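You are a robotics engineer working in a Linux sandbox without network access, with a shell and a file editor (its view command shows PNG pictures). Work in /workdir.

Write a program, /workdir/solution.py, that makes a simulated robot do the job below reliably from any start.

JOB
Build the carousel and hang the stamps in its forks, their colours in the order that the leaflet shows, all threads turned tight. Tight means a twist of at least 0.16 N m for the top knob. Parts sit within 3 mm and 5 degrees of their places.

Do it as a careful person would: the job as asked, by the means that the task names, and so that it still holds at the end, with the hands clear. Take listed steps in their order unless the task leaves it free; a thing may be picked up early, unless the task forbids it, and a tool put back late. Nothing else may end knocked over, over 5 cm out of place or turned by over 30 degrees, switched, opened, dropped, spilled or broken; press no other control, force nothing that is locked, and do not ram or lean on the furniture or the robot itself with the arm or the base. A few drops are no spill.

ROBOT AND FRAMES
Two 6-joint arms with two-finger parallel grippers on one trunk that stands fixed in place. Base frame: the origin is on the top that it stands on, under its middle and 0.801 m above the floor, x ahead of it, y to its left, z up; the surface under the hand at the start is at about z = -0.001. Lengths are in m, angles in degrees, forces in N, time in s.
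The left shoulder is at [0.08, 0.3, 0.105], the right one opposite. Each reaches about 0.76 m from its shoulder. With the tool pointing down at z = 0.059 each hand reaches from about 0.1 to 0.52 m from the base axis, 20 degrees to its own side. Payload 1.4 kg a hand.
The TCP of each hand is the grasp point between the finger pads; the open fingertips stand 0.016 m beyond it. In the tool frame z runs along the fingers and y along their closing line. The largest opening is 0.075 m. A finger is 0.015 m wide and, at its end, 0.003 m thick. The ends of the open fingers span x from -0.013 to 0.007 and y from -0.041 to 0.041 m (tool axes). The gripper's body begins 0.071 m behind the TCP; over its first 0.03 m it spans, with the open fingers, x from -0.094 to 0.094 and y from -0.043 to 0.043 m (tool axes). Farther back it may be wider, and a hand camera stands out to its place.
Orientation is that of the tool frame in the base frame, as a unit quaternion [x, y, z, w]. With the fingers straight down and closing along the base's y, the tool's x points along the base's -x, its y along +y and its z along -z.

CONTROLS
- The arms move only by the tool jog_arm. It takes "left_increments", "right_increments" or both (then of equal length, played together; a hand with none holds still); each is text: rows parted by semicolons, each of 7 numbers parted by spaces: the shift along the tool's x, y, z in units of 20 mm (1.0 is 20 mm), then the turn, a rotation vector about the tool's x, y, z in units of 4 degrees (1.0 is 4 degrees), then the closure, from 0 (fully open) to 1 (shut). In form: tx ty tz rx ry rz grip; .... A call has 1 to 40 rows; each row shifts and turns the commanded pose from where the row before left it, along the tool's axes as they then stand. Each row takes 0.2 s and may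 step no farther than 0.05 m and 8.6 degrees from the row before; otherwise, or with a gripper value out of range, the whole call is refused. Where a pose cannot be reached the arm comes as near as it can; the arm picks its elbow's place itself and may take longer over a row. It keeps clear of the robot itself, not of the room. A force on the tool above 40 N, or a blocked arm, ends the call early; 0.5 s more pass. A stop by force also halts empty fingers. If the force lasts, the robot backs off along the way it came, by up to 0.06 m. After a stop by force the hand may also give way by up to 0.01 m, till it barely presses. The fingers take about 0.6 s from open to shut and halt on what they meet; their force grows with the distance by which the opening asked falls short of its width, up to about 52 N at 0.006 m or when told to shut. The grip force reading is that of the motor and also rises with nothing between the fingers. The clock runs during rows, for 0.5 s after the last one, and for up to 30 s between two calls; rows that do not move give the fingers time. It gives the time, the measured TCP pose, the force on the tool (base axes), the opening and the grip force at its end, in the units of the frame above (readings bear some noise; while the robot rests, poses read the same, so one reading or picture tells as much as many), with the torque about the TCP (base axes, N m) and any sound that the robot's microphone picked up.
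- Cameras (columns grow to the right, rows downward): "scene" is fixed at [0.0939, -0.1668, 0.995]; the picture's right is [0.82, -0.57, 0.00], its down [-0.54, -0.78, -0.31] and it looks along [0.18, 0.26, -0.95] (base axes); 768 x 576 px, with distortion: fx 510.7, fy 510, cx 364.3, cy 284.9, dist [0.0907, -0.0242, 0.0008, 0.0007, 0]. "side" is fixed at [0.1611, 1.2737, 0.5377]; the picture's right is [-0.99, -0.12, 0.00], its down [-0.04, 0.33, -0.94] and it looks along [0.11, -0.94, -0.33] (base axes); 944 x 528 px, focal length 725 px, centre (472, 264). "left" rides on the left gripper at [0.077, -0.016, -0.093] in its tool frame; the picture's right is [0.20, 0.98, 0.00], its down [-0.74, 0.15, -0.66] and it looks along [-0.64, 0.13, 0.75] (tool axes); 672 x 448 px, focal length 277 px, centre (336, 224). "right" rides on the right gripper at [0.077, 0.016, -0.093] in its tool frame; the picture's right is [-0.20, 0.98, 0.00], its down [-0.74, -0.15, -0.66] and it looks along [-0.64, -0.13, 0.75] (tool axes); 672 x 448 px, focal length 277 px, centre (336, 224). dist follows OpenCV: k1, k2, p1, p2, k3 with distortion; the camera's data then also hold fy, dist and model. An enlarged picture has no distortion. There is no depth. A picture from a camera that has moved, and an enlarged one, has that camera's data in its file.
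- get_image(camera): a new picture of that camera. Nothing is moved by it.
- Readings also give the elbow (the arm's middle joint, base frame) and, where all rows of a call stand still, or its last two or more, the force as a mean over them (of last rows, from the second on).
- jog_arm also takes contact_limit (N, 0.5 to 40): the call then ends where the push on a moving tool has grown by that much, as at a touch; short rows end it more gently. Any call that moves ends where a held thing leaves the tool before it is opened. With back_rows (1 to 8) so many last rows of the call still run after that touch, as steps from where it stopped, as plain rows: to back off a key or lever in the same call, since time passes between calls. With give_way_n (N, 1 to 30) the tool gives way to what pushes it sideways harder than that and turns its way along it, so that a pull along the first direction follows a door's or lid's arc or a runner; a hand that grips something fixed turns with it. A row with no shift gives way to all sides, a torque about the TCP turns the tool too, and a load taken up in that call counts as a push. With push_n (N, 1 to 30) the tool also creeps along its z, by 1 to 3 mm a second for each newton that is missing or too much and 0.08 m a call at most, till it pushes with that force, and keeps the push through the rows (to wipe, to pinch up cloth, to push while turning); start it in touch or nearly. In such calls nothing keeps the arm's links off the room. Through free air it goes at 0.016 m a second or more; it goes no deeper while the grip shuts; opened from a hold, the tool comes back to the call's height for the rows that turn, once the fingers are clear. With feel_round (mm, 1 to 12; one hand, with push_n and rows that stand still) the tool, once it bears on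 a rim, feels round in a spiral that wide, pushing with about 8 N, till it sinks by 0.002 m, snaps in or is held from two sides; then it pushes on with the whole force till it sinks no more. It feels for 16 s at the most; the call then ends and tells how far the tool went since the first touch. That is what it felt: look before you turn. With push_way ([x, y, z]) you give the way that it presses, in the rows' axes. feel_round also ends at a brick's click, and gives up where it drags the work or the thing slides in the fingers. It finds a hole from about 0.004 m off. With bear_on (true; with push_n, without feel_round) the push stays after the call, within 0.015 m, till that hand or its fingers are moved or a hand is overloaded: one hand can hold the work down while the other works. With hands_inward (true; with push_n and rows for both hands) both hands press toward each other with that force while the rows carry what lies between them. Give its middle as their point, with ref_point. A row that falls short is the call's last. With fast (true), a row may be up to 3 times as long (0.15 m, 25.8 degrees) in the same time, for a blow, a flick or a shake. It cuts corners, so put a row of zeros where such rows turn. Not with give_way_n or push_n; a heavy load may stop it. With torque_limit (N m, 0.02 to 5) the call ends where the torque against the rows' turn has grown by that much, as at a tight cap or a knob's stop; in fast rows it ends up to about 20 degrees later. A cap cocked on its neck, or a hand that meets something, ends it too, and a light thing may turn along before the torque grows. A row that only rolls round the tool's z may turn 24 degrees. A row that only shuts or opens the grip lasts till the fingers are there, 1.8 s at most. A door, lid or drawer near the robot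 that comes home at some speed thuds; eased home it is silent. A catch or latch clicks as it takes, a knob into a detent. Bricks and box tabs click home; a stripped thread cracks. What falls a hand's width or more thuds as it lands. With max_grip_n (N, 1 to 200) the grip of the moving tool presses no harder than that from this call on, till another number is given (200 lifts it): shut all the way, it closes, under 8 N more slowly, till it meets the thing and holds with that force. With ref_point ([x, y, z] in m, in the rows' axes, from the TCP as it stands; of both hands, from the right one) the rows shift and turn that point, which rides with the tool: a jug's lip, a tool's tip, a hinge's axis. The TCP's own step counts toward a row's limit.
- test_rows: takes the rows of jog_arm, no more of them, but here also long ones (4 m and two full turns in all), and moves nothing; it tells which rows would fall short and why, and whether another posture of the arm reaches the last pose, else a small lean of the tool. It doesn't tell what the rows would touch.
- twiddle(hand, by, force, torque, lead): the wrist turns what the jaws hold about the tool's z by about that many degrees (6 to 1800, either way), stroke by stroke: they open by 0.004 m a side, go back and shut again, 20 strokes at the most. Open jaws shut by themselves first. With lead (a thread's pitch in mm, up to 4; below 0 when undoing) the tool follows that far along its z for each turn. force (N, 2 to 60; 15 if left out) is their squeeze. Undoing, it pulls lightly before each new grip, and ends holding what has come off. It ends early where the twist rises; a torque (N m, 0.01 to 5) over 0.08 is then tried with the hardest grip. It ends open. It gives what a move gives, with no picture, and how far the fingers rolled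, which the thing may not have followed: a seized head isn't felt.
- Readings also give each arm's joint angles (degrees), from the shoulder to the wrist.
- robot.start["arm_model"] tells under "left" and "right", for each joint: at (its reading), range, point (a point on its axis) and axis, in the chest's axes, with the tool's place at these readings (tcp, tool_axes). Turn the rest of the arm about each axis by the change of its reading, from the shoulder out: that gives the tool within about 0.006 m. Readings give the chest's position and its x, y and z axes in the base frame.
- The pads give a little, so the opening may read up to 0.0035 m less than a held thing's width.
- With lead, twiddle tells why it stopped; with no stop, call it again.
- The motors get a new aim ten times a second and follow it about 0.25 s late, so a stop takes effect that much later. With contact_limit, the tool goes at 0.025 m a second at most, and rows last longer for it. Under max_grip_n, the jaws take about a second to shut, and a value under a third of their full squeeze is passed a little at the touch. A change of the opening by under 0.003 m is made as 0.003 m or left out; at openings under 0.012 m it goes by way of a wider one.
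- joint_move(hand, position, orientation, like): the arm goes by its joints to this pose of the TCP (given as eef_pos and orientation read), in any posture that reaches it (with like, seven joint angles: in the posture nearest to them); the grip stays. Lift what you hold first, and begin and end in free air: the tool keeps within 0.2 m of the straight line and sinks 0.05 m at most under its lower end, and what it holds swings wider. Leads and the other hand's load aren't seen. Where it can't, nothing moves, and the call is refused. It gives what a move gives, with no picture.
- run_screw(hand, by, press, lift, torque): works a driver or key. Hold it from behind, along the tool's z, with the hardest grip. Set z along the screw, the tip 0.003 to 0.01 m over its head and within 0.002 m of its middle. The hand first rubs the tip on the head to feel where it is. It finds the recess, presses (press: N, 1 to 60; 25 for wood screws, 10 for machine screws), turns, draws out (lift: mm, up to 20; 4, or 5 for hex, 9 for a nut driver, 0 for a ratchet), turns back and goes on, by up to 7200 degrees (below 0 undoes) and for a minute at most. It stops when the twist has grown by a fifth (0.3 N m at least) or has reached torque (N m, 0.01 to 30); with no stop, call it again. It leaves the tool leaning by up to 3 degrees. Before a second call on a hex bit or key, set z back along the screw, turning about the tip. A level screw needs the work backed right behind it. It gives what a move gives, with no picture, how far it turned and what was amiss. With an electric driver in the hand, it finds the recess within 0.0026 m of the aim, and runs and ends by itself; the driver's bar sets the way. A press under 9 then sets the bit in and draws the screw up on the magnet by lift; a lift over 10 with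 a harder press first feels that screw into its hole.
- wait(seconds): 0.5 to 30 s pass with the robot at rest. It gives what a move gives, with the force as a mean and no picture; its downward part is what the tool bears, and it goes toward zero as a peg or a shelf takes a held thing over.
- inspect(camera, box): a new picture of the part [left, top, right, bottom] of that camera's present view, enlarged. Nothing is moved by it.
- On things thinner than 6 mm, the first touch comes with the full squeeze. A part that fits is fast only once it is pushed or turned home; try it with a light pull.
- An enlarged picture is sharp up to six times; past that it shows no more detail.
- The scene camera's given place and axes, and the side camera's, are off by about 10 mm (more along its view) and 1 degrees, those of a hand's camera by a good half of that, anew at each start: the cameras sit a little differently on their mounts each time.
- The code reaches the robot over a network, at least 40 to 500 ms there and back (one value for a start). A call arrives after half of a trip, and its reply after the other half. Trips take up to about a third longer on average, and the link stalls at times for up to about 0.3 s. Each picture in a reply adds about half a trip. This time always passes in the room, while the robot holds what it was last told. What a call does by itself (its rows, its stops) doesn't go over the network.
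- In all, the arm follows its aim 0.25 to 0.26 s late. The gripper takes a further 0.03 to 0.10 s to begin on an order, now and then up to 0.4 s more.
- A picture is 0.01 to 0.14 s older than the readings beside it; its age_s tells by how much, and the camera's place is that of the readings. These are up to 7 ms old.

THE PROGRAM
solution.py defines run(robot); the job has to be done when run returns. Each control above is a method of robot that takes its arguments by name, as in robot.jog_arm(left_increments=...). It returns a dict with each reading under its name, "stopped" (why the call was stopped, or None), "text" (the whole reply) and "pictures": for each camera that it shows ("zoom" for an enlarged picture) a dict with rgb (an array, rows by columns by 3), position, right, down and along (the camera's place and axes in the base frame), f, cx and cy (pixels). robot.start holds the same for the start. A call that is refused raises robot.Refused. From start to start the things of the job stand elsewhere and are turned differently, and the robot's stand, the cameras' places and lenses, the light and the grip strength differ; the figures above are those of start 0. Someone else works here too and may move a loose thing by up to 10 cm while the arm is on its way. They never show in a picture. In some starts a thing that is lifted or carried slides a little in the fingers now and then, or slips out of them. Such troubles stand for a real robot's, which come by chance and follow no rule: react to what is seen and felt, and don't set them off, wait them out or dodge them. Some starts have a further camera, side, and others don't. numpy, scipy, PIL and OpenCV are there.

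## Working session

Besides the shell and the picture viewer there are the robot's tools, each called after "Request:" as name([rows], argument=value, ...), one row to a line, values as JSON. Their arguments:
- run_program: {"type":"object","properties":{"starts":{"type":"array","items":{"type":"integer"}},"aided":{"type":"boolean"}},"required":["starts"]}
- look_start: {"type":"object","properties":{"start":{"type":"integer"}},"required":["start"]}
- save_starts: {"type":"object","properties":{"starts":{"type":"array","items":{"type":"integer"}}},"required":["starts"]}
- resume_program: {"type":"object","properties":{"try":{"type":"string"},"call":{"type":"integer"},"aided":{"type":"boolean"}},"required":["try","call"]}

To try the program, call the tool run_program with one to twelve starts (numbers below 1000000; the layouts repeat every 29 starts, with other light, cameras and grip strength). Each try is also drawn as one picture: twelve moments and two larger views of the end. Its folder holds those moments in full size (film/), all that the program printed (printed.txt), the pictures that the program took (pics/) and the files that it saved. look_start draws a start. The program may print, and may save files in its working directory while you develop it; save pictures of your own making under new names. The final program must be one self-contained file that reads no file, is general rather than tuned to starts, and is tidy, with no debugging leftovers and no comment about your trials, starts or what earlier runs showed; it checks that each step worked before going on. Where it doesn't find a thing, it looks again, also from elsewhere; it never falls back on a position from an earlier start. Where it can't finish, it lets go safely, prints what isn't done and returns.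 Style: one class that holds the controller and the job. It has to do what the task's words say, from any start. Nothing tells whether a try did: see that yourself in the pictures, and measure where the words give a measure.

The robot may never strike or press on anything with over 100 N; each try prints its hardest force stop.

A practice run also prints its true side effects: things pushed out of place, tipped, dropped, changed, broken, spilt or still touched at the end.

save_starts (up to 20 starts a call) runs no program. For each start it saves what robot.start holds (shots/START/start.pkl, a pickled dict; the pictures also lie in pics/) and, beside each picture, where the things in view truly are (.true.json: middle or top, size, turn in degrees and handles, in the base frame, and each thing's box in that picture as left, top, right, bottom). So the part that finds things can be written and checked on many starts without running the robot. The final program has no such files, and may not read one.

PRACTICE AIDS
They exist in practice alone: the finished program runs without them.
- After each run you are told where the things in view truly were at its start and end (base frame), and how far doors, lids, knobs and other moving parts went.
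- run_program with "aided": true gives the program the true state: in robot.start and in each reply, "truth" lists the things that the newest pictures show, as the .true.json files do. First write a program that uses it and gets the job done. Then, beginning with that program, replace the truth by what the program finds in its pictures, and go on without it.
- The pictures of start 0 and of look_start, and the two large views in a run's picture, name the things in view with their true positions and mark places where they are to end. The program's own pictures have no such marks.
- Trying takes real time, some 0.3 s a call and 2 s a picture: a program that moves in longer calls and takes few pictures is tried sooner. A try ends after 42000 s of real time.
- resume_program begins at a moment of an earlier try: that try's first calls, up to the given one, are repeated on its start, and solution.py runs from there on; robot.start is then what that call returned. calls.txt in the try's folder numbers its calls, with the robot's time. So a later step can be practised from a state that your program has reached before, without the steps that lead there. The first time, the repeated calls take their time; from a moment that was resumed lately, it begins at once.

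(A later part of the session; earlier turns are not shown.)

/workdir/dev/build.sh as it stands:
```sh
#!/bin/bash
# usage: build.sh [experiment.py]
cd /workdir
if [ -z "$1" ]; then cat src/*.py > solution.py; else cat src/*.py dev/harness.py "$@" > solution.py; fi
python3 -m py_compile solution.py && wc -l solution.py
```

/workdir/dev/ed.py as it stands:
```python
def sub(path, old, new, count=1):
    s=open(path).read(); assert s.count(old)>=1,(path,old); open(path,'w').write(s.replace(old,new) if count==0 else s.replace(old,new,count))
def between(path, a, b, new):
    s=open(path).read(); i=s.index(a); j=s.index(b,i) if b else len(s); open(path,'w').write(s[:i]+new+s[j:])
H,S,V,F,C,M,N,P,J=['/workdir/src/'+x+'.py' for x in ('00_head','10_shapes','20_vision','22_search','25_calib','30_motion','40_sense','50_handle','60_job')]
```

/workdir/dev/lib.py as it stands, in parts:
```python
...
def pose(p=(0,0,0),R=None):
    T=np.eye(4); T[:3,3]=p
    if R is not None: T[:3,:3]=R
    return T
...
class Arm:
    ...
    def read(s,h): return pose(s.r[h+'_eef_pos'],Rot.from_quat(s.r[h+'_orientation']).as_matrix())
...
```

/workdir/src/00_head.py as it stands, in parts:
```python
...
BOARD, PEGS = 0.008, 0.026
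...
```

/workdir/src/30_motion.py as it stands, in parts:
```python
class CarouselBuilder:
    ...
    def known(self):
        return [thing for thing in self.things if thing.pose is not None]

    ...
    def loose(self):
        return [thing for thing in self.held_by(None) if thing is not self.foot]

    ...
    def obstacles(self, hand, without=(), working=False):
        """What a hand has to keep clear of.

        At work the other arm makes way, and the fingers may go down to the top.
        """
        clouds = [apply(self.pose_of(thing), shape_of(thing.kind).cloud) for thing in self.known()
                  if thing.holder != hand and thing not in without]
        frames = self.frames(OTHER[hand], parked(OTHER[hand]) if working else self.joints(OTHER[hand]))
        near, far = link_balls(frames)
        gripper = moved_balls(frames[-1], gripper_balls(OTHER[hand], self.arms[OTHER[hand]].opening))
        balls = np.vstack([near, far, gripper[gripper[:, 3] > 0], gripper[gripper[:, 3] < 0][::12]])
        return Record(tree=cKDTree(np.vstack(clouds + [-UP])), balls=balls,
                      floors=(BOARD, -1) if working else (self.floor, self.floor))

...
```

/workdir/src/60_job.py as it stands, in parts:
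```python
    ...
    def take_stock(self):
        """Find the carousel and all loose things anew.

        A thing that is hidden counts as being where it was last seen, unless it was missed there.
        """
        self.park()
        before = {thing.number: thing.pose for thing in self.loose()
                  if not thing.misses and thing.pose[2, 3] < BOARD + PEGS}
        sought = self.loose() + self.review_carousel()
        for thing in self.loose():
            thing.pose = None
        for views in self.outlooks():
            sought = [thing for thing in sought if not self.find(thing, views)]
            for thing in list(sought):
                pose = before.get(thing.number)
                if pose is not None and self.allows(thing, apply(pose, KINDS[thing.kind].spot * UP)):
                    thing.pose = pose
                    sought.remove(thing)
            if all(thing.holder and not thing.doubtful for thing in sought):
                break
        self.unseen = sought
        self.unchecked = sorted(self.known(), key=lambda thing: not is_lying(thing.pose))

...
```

Request:
run_program(starts=[58,59,63,67,68])

```text
start 58: the program ran to its end; ended at 139 s after 124 calls; force stops 0; side effects: none; picture: runs/033_start58/film.png
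truly, at the start (base frame, m): carousel foot middle [0.381, 0.091, 0.097], turned 78.0 degrees; spacer tube middle [0.21, -0.082, 0.035], turned -9.0 degrees; large wheel middle [0.338, -0.091, 0.01], turned -101.0 degrees; office stamp middle [0.386, 0.31, 0.035], turned -101.0 degrees; office stamp middle [0.455, 0.359, 0.035], turned 15.0 degrees; office stamp middle [0.413, 0.451, 0.035], turned -101.0 degrees; office stamp middle [0.372, 0.477, 0.035], turned 75.0 degrees; office stamp middle [0.338, 0.337, 0.035], turned 78.0 degrees; office stamp middle [0.372, 0.239, 0.035], turned -101.0 degrees; spacer tube middle [0.229, -0.22, 0.035], turned -63.0 degrees; small wheel middle [0.337, -0.251, 0.01], turned -101.0 degrees; office stamp middle [0.404, 0.384, 0.035], turned -59.0 degrees; office stamp middle [0.333, 0.393, 0.035], turned -101.0 degrees; office stamp middle [0.435, 0.223, 0.035], turned -4.0 degrees; office stamp middle [0.443, 0.311, 0.035], turned -128.0 degrees; top knob middle [0.231, 0.126, 0.01], turned 153.0 degrees
truly, at the end (base frame, m): carousel foot middle [0.381, 0.091, 0.097], turned 78.0 degrees; spacer tube middle [0.21, -0.082, 0.035], turned -9.0 degrees; large wheel middle [0.338, -0.091, 0.01], turned -101.0 degrees; office stamp middle [0.386, 0.31, 0.035], turned -101.0 degrees; office stamp middle [0.455, 0.359, 0.035], turned 15.0 degrees; office stamp middle [0.413, 0.451, 0.035], turned -101.0 degrees; office stamp middle [0.372, 0.477, 0.035], turned 75.0 degrees; office stamp middle [0.338, 0.337, 0.035], turned 78.0 degrees; office stamp middle [0.372, 0.239, 0.035], turned -101.0 degrees; spacer tube middle [0.229, -0.22, 0.035], turned -63.0 degrees; small wheel middle [0.337, -0.251, 0.01], turned -101.0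 degrees; office stamp middle [0.404, 0.384, 0.035], turned -59.0 degrees; office stamp middle [0.333, 0.393, 0.035], turned -101.0 degrees; office stamp middle [0.435, 0.223, 0.035], turned -4.0 degrees; office stamp middle [0.443, 0.311, 0.035], turned -128.0 degrees; top knob middle [0.231, 0.126, 0.01], turned 153.0 degrees

start 59: the program ran to its end; ended at 141 s after 123 calls; force stops 0; side effects: none; picture: runs/033_start59/film.png
truly, at the start (base frame, m): carousel foot middle [0.384, 0.1, 0.103], turned 168.0 degrees; spacer tube middle [0.169, -0.141, 0.034], turned 38.0 degrees; large wheel middle [0.339, -0.07, 0.017], turned -100.0 degrees; office stamp middle [0.382, 0.331, 0.042], turned -100.0 degrees; office stamp middle [0.454, 0.364, 0.042], turned -34.0 degrees; office stamp middle [0.408, 0.472, 0.042], turned -100.0 degrees; office stamp middle [0.329, 0.468, 0.042], turned -173.0 degrees; office stamp middle [0.315, 0.343, 0.042], turned -100.0 degrees; office stamp middle [0.369, 0.26, 0.042], turned -100.0 degrees; spacer tube middle [0.261, -0.187, 0.042], turned -132.0 degrees; small wheel middle [0.34, -0.23, 0.017], turned -100.0 degrees; office stamp middle [0.478, 0.433, 0.042], turned -170.0 degrees; office stamp middle [0.344, 0.413, 0.042], turned 87.0 degrees; office stamp middle [0.436, 0.215, 0.042], turned 153.0 degrees; office stamp middle [0.425, 0.418, 0.042], turned -118.0 degrees; top knob middle [0.245, 0.138, 0.016], turned -160.0 degrees
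truly, at the end (base frame, m): carousel foot middle [0.384, 0.1, 0.103], turned 168.0 degrees; spacer tube middle [0.169, -0.141, 0.034], turned 38.0 degrees; large wheel middle [0.339, -0.07, 0.017], turned -100.0 degrees; office stamp middle [0.382, 0.331, 0.042], turned -100.0 degrees; office stamp middle [0.454, 0.364, 0.042], turned -34.0 degrees; office stamp middle [0.408, 0.472, 0.042], turned -100.0 degrees; office stamp middle [0.329, 0.468, 0.042], turned -173.0 degrees; office stamp middle [0.315, 0.343, 0.042], turned -100.0 degrees; office stamp middle [0.369, 0.26, 0.042], turned -100.0 degrees; spacer tube middle [0.261, -0.187, 0.042], turned -132.0 degrees; small wheel middle [0.34, -0.23, 0.017], turned -100.0 degrees; office stamp middle [0.478, 0.433, 0.042], turned -170.0 degrees; office stamp middle [0.344, 0.413, 0.042], turned 87.0 degrees; office stamp middle [0.436, 0.215, 0.042], turned 153.0 degrees; office stamp middle [0.425, 0.418, 0.042], turned -118.0 degrees; top knob middle [0.245, 0.138, 0.016], turned -160.0 degrees

start 63: the program ran to its end; ended at 133 s after 124 calls; force stops 0; side effects: none; picture: runs/033_start63/film.png
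truly, at the start (base frame, m): carousel foot middle [0.273, 0.163, 0.097], turned -161.0 degrees; spacer tube middle [0.1, -0.177, 0.028], turned -93.0 degrees; large wheel middle [0.265, -0.027, 0.011], turned -90.0 degrees; office stamp middle [0.238, 0.398, 0.036], turned 165.0 degrees; office stamp middle [0.301, 0.444, 0.036], turned -90.0 degrees; office stamp middle [0.233, 0.516, 0.036], turned -90.0 degrees; office stamp middle [0.185, 0.513, 0.036], turned 22.0 degrees; office stamp middle [0.165, 0.372, 0.036], turned -90.0 degrees; office stamp middle [0.233, 0.3, 0.036], turned -90.0 degrees; spacer tube middle [0.201, -0.182, 0.036], turned -99.0 degrees; small wheel middle [0.294, -0.185, 0.011], turned -90.0 degrees; office stamp middle [0.301, 0.516, 0.036], turned -90.0 degrees; office stamp middle [0.165, 0.444, 0.036], turned -90.0 degrees; office stamp middle [0.165, 0.3, 0.036], turned -90.0 degrees; office stamp middle [0.233, 0.444, 0.036], turned -90.0 degrees; top knob middle [0.05, -0.156, 0.007], turned 72.0 degrees
truly, at the end (base frame, m): carousel foot middle [0.273, 0.163, 0.097], turned -161.0 degrees; spacer tube middle [0.1, -0.177, 0.028], turned -93.0 degrees; large wheel middle [0.265, -0.027, 0.011], turned -90.0 degrees; office stamp middle [0.238, 0.398, 0.036], turned 165.0 degrees; office stamp middle [0.301, 0.444, 0.036], turned -90.0 degrees; office stamp middle [0.233, 0.516, 0.036], turned -90.0 degrees; office stamp middle [0.185, 0.513, 0.036], turned 22.0 degrees; office stamp middle [0.165, 0.372, 0.036], turned -90.0 degrees; office stamp middle [0.233, 0.3, 0.036], turned -90.0 degrees; spacer tube middle [0.201, -0.182, 0.036], turned -99.0 degrees; small wheel middle [0.294, -0.185, 0.011], turned -90.0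 degrees; office stamp middle [0.301, 0.516, 0.036], turned -90.0 degrees; office stamp middle [0.165, 0.444, 0.036], turned -90.0 degrees; office stamp middle [0.165, 0.3, 0.036], turned -90.0 degrees; office stamp middle [0.233, 0.444, 0.036], turned -90.0 degrees; top knob middle [0.05, -0.156, 0.007], turned 72.0 degrees

start 67: the program ran to its end; ended at 174 s after 121 calls; force stops 0; side effects: none; picture: runs/033_start67/film.png
truly, at the start (base frame, m): carousel foot middle [0.326, 0.229, 0.095], turned -45.0 degrees; spacer tube middle [0.161, 0.017, 0.026], turned 43.0 degrees; large wheel middle [0.308, 0.036, 0.009], turned -93.0 degrees; office stamp middle [0.318, 0.445, 0.034], turned 147.0 degrees; office stamp middle [0.352, 0.521, 0.034], turned 164.0 degrees; office stamp middle [0.308, 0.583, 0.034], turned -93.0 degrees; office stamp middle [0.239, 0.602, 0.034], turned -47.0 degrees; office stamp middle [0.232, 0.443, 0.034], turned -93.0 degrees; office stamp middle [0.296, 0.368, 0.034], turned -93.0 degrees; spacer tube middle [0.23, -0.132, 0.034], turned -93.0 degrees; small wheel middle [0.329, -0.122, 0.009], turned -93.0 degrees; office stamp middle [0.376, 0.579, 0.034], turned -93.0 degrees; office stamp middle [0.376, 0.468, 0.034], turned -32.0 degrees; office stamp middle [0.228, 0.371, 0.034], turned -93.0 degrees; office stamp middle [0.304, 0.511, 0.034], turned -93.0 degrees; top knob middle [0.188, 0.249, 0.008], turned 176.0 degrees
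truly, at the end (base frame, m): carousel foot middle [0.326, 0.229, 0.095], turned -45.0 degrees; spacer tube middle [0.161, 0.017, 0.026], turned 43.0 degrees; large wheel middle [0.308, 0.036, 0.009], turned -93.0 degrees; office stamp middle [0.318, 0.445, 0.034], turned 147.0 degrees; office stamp middle [0.352, 0.521, 0.034], turned 164.0 degrees; office stamp middle [0.308, 0.583, 0.034], turned -93.0 degrees; office stamp middle [0.239, 0.602, 0.034], turned -47.0 degrees; office stamp middle [0.232, 0.443, 0.034], turned -93.0 degrees; office stamp middle [0.296, 0.368, 0.034], turned -93.0 degrees; spacer tube middle [0.23, -0.132, 0.034], turned -93.0 degrees; small wheel middle [0.329, -0.122, 0.009], turned -93.0 degrees; office stamp middle [0.376, 0.579, 0.034], turned -93.0 degrees; office stamp middle [0.376, 0.468, 0.034], turned -32.0 degrees; office stamp middle [0.228, 0.371, 0.034], turned -93.0 degrees; office stamp middle [0.304, 0.511, 0.034], turned -93.0 degrees; top knob middle [0.188, 0.249, 0.008], turned 176.0 degrees

start 68: the program ran to its end; ended at 155 s after 121 calls; force stops 0; side effects: none; picture: runs/033_start68/film.png
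truly, at the start (base frame, m): carousel foot middle [0.311, 0.148, 0.103], turned -91.0 degrees; spacer tube middle [0.165, 0.022, 0.033], turned -102.0 degrees; large wheel middle [0.325, -0.059, 0.016], turned -100.0 degrees; office stamp middle [0.348, 0.368, 0.041], turned -99.0 degrees; office stamp middle [0.329, 0.531, 0.041], turned -85.0 degrees; office stamp middle [0.369, 0.51, 0.041], turned -99.0 degrees; office stamp middle [0.417, 0.369, 0.041], turned 149.0 degrees; office stamp middle [0.303, 0.394, 0.041], turned -112.0 degrees; office stamp middle [0.337, 0.297, 0.041], turned -99.0 degrees; spacer tube middle [0.229, -0.165, 0.041], turned 14.0 degrees; small wheel middle [0.327, -0.219, 0.016], turned -100.0 degrees; office stamp middle [0.409, 0.485, 0.041], turned 168.0 degrees; office stamp middle [0.296, 0.48, 0.041], turned -87.0 degrees; office stamp middle [0.27, 0.307, 0.041], turned -99.0 degrees; office stamp middle [0.404, 0.435, 0.041], turned 24.0 degrees; top knob middle [0.188, -0.111, 0.024], turned 93.0 degrees
truly, at the end (base frame, m): carousel foot middle [0.311, 0.148, 0.103], turned -91.0 degrees; spacer tube middle [0.165, 0.022, 0.033], turned -102.0 degrees; large wheel middle [0.325, -0.059, 0.016], turned -100.0 degrees; office stamp middle [0.348, 0.368, 0.041], turned -99.0 degrees; office stamp middle [0.329, 0.531, 0.041], turned -85.0 degrees; office stamp middle [0.369, 0.51, 0.041], turned -99.0 degrees; office stamp middle [0.417, 0.369, 0.041], turned 149.0 degrees; office stamp middle [0.303, 0.394, 0.041], turned -112.0 degrees; office stamp middle [0.337, 0.297, 0.041], turned -99.0 degrees; spacer tube middle [0.229, -0.165, 0.041], turned 14.0 degrees; small wheel middle [0.327, -0.219, 0.016], turned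 -100.0 degrees; office stamp middle [0.409, 0.485, 0.041], turned 168.0 degrees; office stamp middle [0.296, 0.48, 0.041], turned -87.0 degrees; office stamp middle [0.27, 0.307, 0.041], turned -99.0 degrees; office stamp middle [0.404, 0.435, 0.041], turned 24.0 degrees; top knob middle [0.188, -0.111, 0.024], turned 93.0 degrees
```

```bash
cd /workdir && dev/S 033
```

```text
== runs/033_start58
  
  <17> Traceback (most recent call last):
  <17> File "solution.py", line 2406, in run
  <17> b.build(); b.finish()
  <17> ~~~~~~~^^
  <17> File "solution.py", line 2235, in build
  <17> busy = self.act()
  <17> File "solution.py", line 2347, in act
  <17> return super().act()
  <17> ~~~~~~~~~~~^^
  <17> File "solution.py", line 2216, in act
  <17> self.prepare()
  <17> ~~~~~~~~~~~~^^
  <17> File "solution.py", line 2090, in prepare
  <17> self.take_stock()
  <17> ~~~~~~~~~~~~~~~^^
  <17> File "solution.py", line 2146, in take_stock
  <17> if not thing.misses and thing.pose[2, 3] < BOARD + PEGS}
  <17> ~~~~~~~~~~^^^^^^
  <17> TypeError: 'NoneType' object is not subscriptable
   END n124 t123 c20 494 MB
== runs/033_start59
  
  <17> Traceback (most recent call last):
  <17> File "solution.py", line 2406, in run
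  <17> b.build(); b.finish()
  <17> ~~~~~~~^^
  <17> File "solution.py", line 2235, in build
  <17> busy = self.act()
  <17> File "solution.py", line 2347, in act
  <17> return super().act()
  <17> ~~~~~~~~~~~^^
  <17> File "solution.py", line 2216, in act
  <17> self.prepare()
  <17> ~~~~~~~~~~~~^^
  <17> File "solution.py", line 2090, in prepare
  <17> self.take_stock()
  <17> ~~~~~~~~~~~~~~~^^
  <17> File "solution.py", line 2146, in take_stock
  <17> if not thing.misses and thing.pose[2, 3] < BOARD + PEGS}
  <17> ~~~~~~~~~~^^^^^^
  <17> TypeError: 'NoneType' object is not subscriptable
   END n123 t125 c20 489 MB
== runs/033_start63
  
  <17> Traceback (most recent call last):
  <17> File "solution.py", line 2406, in run
  <17> b.build(); b.finish()
  <17> ~~~~~~~^^
  <17> File "solution.py", line 2235, in build
  <17> busy = self.act()
  <17> File "solution.py", line 2347, in act
  <17> return super().act()
  <17> ~~~~~~~~~~~^^
  <17> File "solution.py", line 2216, in act
  <17> self.prepare()
  <17> ~~~~~~~~~~~~^^
  <17> File "solution.py", line 2090, in prepare
  <17> self.take_stock()
  <17> ~~~~~~~~~~~~~~~^^
  <17> File "solution.py", line 2146, in take_stock
  <17> if not thing.misses and thing.pose[2, 3] < BOARD + PEGS}
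  <17> ~~~~~~~~~~^^^^^^
  <17> TypeError: 'NoneType' object is not subscriptable
   END n124 t118 c19 487 MB
== runs/033_start67
  
  <17> Traceback (most recent call last):
  <17> File "solution.py", line 2406, in run
  <17> b.build(); b.finish()
  <17> ~~~~~~~^^
  <17> File "solution.py", line 2235, in build
  <17> busy = self.act()
  <17> File "solution.py", line 2347, in act
  <17> return super().act()
  <17> ~~~~~~~~~~~^^
  <17> File "solution.py", line 2216, in act
  <17> self.prepare()
  <17> ~~~~~~~~~~~~^^
  <17> File "solution.py", line 2090, in prepare
  <17> self.take_stock()
  <17> ~~~~~~~~~~~~~~~^^
  <17> File "solution.py", line 2146, in take_stock
  <17> if not thing.misses and thing.pose[2, 3] < BOARD + PEGS}
  <17> ~~~~~~~~~~^^^^^^
  <17> TypeError: 'NoneType' object is not subscriptable
   END n121 t157 c20 481 MB
== runs/033_start68
  
  <17> Traceback (most recent call last):
  <17> File "solution.py", line 2406, in run
  <17> b.build(); b.finish()
  <17> ~~~~~~~^^
  <17> File "solution.py", line 2235, in build
  <17> busy = self.act()
  <17> File "solution.py", line 2347, in act
  <17> return super().act()
  <17> ~~~~~~~~~~~^^
  <17> File "solution.py", line 2216, in act
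  <17> self.prepare()
  <17> ~~~~~~~~~~~~^^
  <17> File "solution.py", line 2090, in prepare
  <17> self.take_stock()
  <17> ~~~~~~~~~~~~~~~^^
  <17> File "solution.py", line 2146, in take_stock
  <17> if not thing.misses and thing.pose[2, 3] < BOARD + PEGS}
  <17> ~~~~~~~~~~^^^^^^
  <17> TypeError: 'NoneType' object is not subscriptable
   END n121 t139 c21 504 MB
```

```bash
cd /workdir && cat > /tmp/e.py <<'E'
exec(open('/workdir/dev/ed.py').read())
sub(J,'''for thing in self.loose()
                  if not thing.misses and thing.pose[2, 3] < BOARD + PEGS}''','''for thing in self.known()
                  if not (thing.holder or thing.misses) and thing.pose[2, 3] < BOARD + PEGS}''')
E
python3 /tmp/e.py; dev/build.sh dev/e14.py; rm -rf runs/033*/{pics,film}; python3 -m pyflakes --version; cat dev/F; timeout 300 python3 dev/fake.py 0 | tail -5 | cut -c1-400
```

```text
2408 solution.py
#!/bin/bash
cd /workdir; (python3 dev/fake.py 0 1 3 4 5 6 7 > /tmp/a.txt 2>&1 & python3 dev/fake.py 8 9 10 11 12 13 14 > /tmp/b.txt 2>&1; wait); cat /tmp/a.txt /tmp/b.txt
python3.13: No module named pyflakes
Traceback (most recent call last):
  File "/workdir/dev/fake.py", line 11, in <module>
    FIX=pickle.load(open('/workdir/runs/007_start0/mark_survey.pkl','rb'))[0]['fixtures']
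                    ~~~~^^^^^^^^^^^^^^^^^^^^^^^^^^^^^^^^^^^^^^^^^^^^^^^^^
FileNotFoundError: [Errno 2] No such file or directory: '/workdir/runs/007_start0/mark_survey.pkl'
```

```bash
cd /workdir && cat dev/fake.py
```

```text
exec(open('/workdir/dev/off.py').read())
import json,traceback
def truth_of(st):
    out=[]
    for cam in ('scene','left','right','side'):
        for f in glob.glob(f'/workdir/shots/{st}/pics/*{cam}.true.json'):
            t=json.load(open(f))
            for x in (t if isinstance(t,list) else t.get('things',t)):
                if 'centre' in x and not any(x['centre']==y['centre'] for y in out): x.setdefault('tilt',0); x.setdefault('yaw',0); out.append(x)
    return out
FIX=pickle.load(open('/workdir/runs/007_start0/mark_survey.pkl','rb'))[0]['fixtures']
CAPS=np.array([[2,13,-2,-85,34,-67,19],[-1,-21,-6,-86,-33,-60,16],[-45,-39,-90,-17,30,-82,32],[71,7,-118,96,22,-98,8],[-44,0,-100,-44,0,-190,35],[57,-362,24,58,-227,15,49],[67,-303,16,60,-300,102,61],[15,17,6,-57,-3,222,26],[7,-16,7,-6,3,68,39]],float)
def sdcap(p,c):
    a,b,r=c[:3],c[3:6],c[6]; t=np.clip(((p-a)@(b-a))/((b-a)@(b-a)),0,1); return norm(p-a-t[...,None]*(b-a),axis=-1)-r
class FR:
    class Refused(Exception): pass
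class Fake(CarouselBuilder):
    verbose=False
    def __init__(s,st):
        r=FR(); r.start=pickle.load(open(f'/workdir/shots/{st}/start.pkl','rb')); super().__init__(r)
    def joints(s,h): return s.arms[h].aim if h in s.arms else posture(h,70,*WAYPOINTS[0])
    def width(s,h): return s.load(h).grip.width if s.load(h) else s.arms[h].opening
    def holds(s,h,t): return True
    def play(s,h,postures,stride=0.035,**k):
        for p in postures:
            if joint_margin(p)<0: s.note('!range')
            s.dist+=travel(s.arms[h].aim,p); s.arms[h].aim=np.array(p)
        return True
    def measure(s,cams,thing,parts,*a): return [t for t in [thing]+parts if t]
    def take_stock(s): s.park()
    def confirm_on_rod(s,c,t): t.doubtful=False
    def test(s,h,P):
        if len(P)>1: return ''
        T=arm_frames('right',np.array(P[0]))[0][-1]; G,B=CAPS[:5],CAPS[5:]
        Q=np.linspace(G[:,:3],G[:,3:6],6,axis=1)@T[:3,:3].T+T[:3,3]*1000
        return 'no clear posture' if min((sdcap(Q,b).min(-1)-G[:,6]).min() for b in B)<3 else ''
    def look(s,cam,point,radius):
        v=view_of(s.robot.start['pictures']['scene'],s.camera_pose('scene')); v.distance=1.0; v.tensor=np.zeros(v.rgb.shape,np.float32); return v
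    def screw_down(s):
        h,t,f=s.best_stroke(); s.note(f'screw:{h[0]}{t}/{f[0]-f[-1]:.0f}'); s.rest(OTHER[h]); s.go(h,s.joints_for(h,s.at_knob(f[0],t,0.03))); s.glide(h,s.at_knob(f[0],t)); s.glide(h,s.at_knob(f[0],t,0.03)); s.tight=True; s.put_on_rod(s.part('knob'),s.stack_height())
    def note(s,x):
        s.notes.append(x)
        if s.verbose: print(x)
    def pick(s,p,*a):
        b=p.goal.pose@inv(p.grasp)
        s.note((f'~{p.goal.spin}' if a else '')+('' if p.grip.spread==SPREAD and p.grip.height==GRIPS[p.thing.kind].height else f'*{p.grip.height*1000:.0f}*')+f'{p.thing.name.split()[0][:3]}:{p.hand[0]}{p.cost:.0f}'+(f'[{wrap(bearing(p.tool[:3,1])-90):.0f}>{wrap(bearing(b[:3,1])-90):.0f}/{180-lean(b):.0f}]' if s.verbose or lean(s.pose_of(p.thing))>30 else ''))
        super().pick(p,*a)
    def set_aside(s,t,f=False):
        r=super().set_aside(t,f)
        if r: s.note(f'ASIDE{(s.pose_of(t)[:2,3]*1000).round()}{lean(t.pose):.0f}')
        if r: t.pose=shift(-apply(t.pose,shape_of(t.kind).cloud)[:,2].min()*UP)@t.pose
        return r
def make(st):
    R=[r for r in sorted(glob.glob('/workdir/runs/*_start*')) if int(r.split('start')[1])%29==st and int(r.split('/')[-1][:3])>=18 and glob.glob(r+'/mark_0[01]*.pkl')]
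    if R:
        b=load_mark(R[-1].split('/')[-1],int(open(R[-1]+'/marks.txt').read().split()[0]),Fake); b.notes.append('real')
        for h in SIDE: b.arms[h].aim=parked(h)
        for t in b.loose(): t.pose=shift(max(-apply(t.pose,shape_of(t.kind).cloud)[:,2].min(),0)*UP)@t.pose
        return b
    b=Fake(st); b.notes=[]; b.dist=0; tr=truth_of(st); names=list(STAMP_PAINTS); si=0
    z0=next(t for t in tr if t['name']=='carousel foot')['foot_top_z'][0]
    b.order={'large wheel':names[:6],'small wheel':names[6:]}; b.floor,b.caution=PEGS,0
    for t in tr:
        k=kind_of_truth(t)
        if not k: continue
        p={'tube':'steel','knob':'black'}.get(k,'bottle green')
        if 'stamp' in k: p=names[si]; si+=1
        th=b.foot if k=='foot' else b.new_thing(k,p)
        th.pose=shift(-z0*UP)@truth_pose(t)
        if k=='foot': th.pose=shift(th.pose[:3,3])
        if t['tilt']>20: lay(th,t['centre'],t['yaw'],0)
    yaw=bearing(b.part('large wheel').pose[:3,3]-b.part('small wheel').pose[:3,3])-90
    Mv=shift(b.foot.pose[:3,3])@turn(UP,np.clip(yaw,-10,10)+8)@shift((-0.373,-0.0999,0))
    b.fixtures=refix(FIX[:4]+[p@inv(Mv) for p in FIX[4:]])
    if not any(t.kind=='knob' for t in b.things): b.new_thing('knob','black').pose=shift((0.2,0.2,0))
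    return b
def lay(th,c,yaw,i):
    r=turn(UP,yaw)@turn(*KINDS[th.kind].falls[i]); sh=shape_of(th.kind)
    th.pose=shift(np.r_[np.array(c[:2])-apply(r,sh.middle)[:2],-apply(r,sh.cloud)[:,2].min()])@r
def drive(b,until=None):
    b.unchecked=b.loose()
    for _ in range(70):
        try:
            if (until and until(b)) or not b.act(): return True
        except RuntimeError as e: b.note(f'ERR({e})'); return False
        if sum(n.startswith('ASIDE') for n in b.notes)>4: return False
    return False
if __name__=='__main__' and sys.argv[0].endswith('fake.py'):
    for st in map(int,sys.argv[1:]):
        t0=time.time(); b=make(st); ok=drive(b); print(st,len(b.things),ok,f'{time.time()-t0:.0f}s',' '.join(b.notes),flush=True)
def why(b,hand,joints,obstacles,opening=None,load=None):
    frames=b.frames(hand,joints)
    if opening is None: opening=GRIPS[load.kind].width if load else b.arms[hand].opening
    balls=gripper_balls(hand,opening)
    if load:
        pts=apply(load.pose,shape_of(load.kind).cloud[::7]); balls=np.vstack([balls,np.c_[pts,np.zeros(len(pts))]])
    near,far=link_balls(frames); loc=np.vstack([far*0,balls]); balls=np.vstack([far,moved_balls(frames[-1],balls)]); c,r=balls[:,:3],balls[:,3]
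    own=(cdist(c,near[:,:3])-near[:,3]).min(1)-0.005; own[:len(far)]=1
    D=dict(own=own,things=obstacles.tree.query(c)[0],arm=(cdist(c,obstacles.balls[:,:3])-obstacles.balls[:,3]).min(1)-0.01,fix=distance_to(b.fixtures,c),floor=c[:,2]-np.where(r>0,*obstacles.floors))
    return {k:(round(1000*(v-r).min()),int((v-r).argmin()),(loc[(v-r).argmin(),:3]*1000).round().tolist()) for k,v in D.items() if (v-r).min()<0.025}
def whypick(b,t,n=3,gi=0):
    print(t.name,(apply(b.pose_of(t),GRIPS[t.kind].height*UP)*1000).round(),'axis',round(bearing(b.pose_of(t)[:3,2])),'foot',(b.foot.pose[:2,3]*1000).round())
    for hand in SIDE:
        o=b.obstacles(hand,[t],True); R=[]
        for c,op,tool,g in grasps_for(t.kind,b.pose_of(t),grips_for(t.kind,b.pose_of(t))[gi]):
            J=[b.joints_for(hand,p) for p in picking_path(tool)]
            m=min(map(joint_margin,J))
            if m<0: continue
            gaps=[b.clearance(hand,j,o,op) for j in J]
            R.append((min(min(gaps)*1000,m*1.0),wrap(bearing(tool[:3,1])-90),tool,m,gaps,J))
        for r in sorted(R,key=lambda r:-r[0])[:n]:
            k=int(np.argmin(r[4])); tool=r[2]
            print('  ',hand,'facing %.0f tilt %.0f margin %.0f'%(r[1],np.degrees(np.arcsin(-tool[2,0])),r[3]),(np.array(r[4])*1000).round(),r[5][k].round(),why(b,hand,r[5][k],o,GRIPS[t.kind].width+SPREAD))

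def whyplace(b,t,n=12):
    hand=t.holder; R=[]
    for g in b.goals(t):
        tool=g.pose@inv(t.pose); P=[tool,shift(g.entry)@tool,withdrawn(tool,*g.exit)]; J=[b.joints_for(hand,p) for p in P]; m=min(map(joint_margin,J))
        ob=obliqueness(tool,g.entry)
        if m<-5 or ob==np.inf: continue
        body=g.wheel if g.spin else b.foot
        with b.supposing(body,body.holder,b.pose_of(body)@turn(UP,g.spin)): o=b.obstacles(hand,[t],True)
        rel=GRIPS[t.kind].width+RELEASE; L=(None,t,None)
        gaps=[b.clearance(hand,j,o,rel,l) for j,l in zip(J,L)]; k=int(np.argmin(gaps))
        R.append('  spin %d facing %.0f tilt %.0f margin %.0f obl %.1f'%(g.spin,wrap(bearing(tool[:3,1])-90),180-lean(tool),m,ob)+f' {(np.array(gaps)*1000).round()} {J[k].round()} {why(b,hand,J[k],o,rel,L[k])}')
    print('\n'.join(R[:n]))
```

```bash
cd /workdir; ls; ls runs | tail -20; wc -l src/*.py solution.py; df -h . | tail -1; cat dev/build.sh; cat dev/e14.py
```

```text
__pycache__
dev
pics
runs
shots
solution.py
src
start0
022_start62
023_start40
024_start36
025_start36
026_start36
027_start36
028_start40
029_start29
029_start30
029_start32
029_start42
029_start43
030_start42
031_start42
032_start30
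033_start58
033_start59
033_start63
033_start67
033_start68
   298 src/00_head.py
   198 src/10_shapes.py
   181 src/20_vision.py
   272 src/22_search.py
   128 src/25_calib.py
   290 src/30_motion.py
   245 src/40_sense.py
   466 src/50_handle.py
   185 src/60_job.py
  2408 solution.py
  4671 total
/dev/vda        252G   12G   70G  15% /
#!/bin/bash
# usage: build.sh [experiment.py]
cd /workdir
if [ -z "$1" ]; then cat src/*.py > solution.py; else cat src/*.py dev/harness.py "$@" > solution.py; fi
python3 -m py_compile solution.py && wc -l solution.py
import resource
RESUME = None
PATIENCE = 12
CHANCE, FAR = 0.3, 0.25
_play, _go = Dev.play, Dev.go
def go(s, hand, goal, *a):
    s.inject = s.load(hand) and s.pose_of(s.load(hand))[2, 3] < 0.09 and vars(s.load(hand)).get('slips', 0) < 1
    try: return _go(s, hand, goal, *a)
    finally: s.inject = False
def play(s, hand, postures, *a, **k):
    rng = np.random.default_rng([TAP.n, int(s.robot.start['left_eef_pos'][2] * 1e4)])
    if vars(s).get('inject') and rng.random() < CHANCE:
        s.inject = False; arm = s.arms[hand]; s.load(hand).slips = 1
        pts = np.vstack([np.linspace(a_, b, int(travel(a_, b) / 0.01) + 2)[1:] for a_, b in zip([arm.aim] + list(postures), postures)])
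        n = int(rng.integers(1, max(len(pts) - 3, 2)) if rng.random() < FAR else 0)
        if n: _play(s, hand, list(pts[:n][::-1][::3][::-1]))
        log('SOUND inject', 'SLIP', s.load(hand).name[:3], (s.pose_of(s.load(hand))[:3, 3] * 1000).round().astype(int).tolist())
        arm.opening = 0.06
        return _play(s, hand, list(pts[n:n + 5]))
    s.inject = False
    return _play(s, hand, postures, *a, **k)
Dev.play, Dev.go = play, go
def run(robot):
    b = begin(robot, RESUME)
    try:
        b.build(); b.finish()
    except Exception: traceback.print_exc(file=sys.stdout)
    log('END', resource.getrusage(resource.RUSAGE_SELF).ru_maxrss // 1024, 'MB')
```

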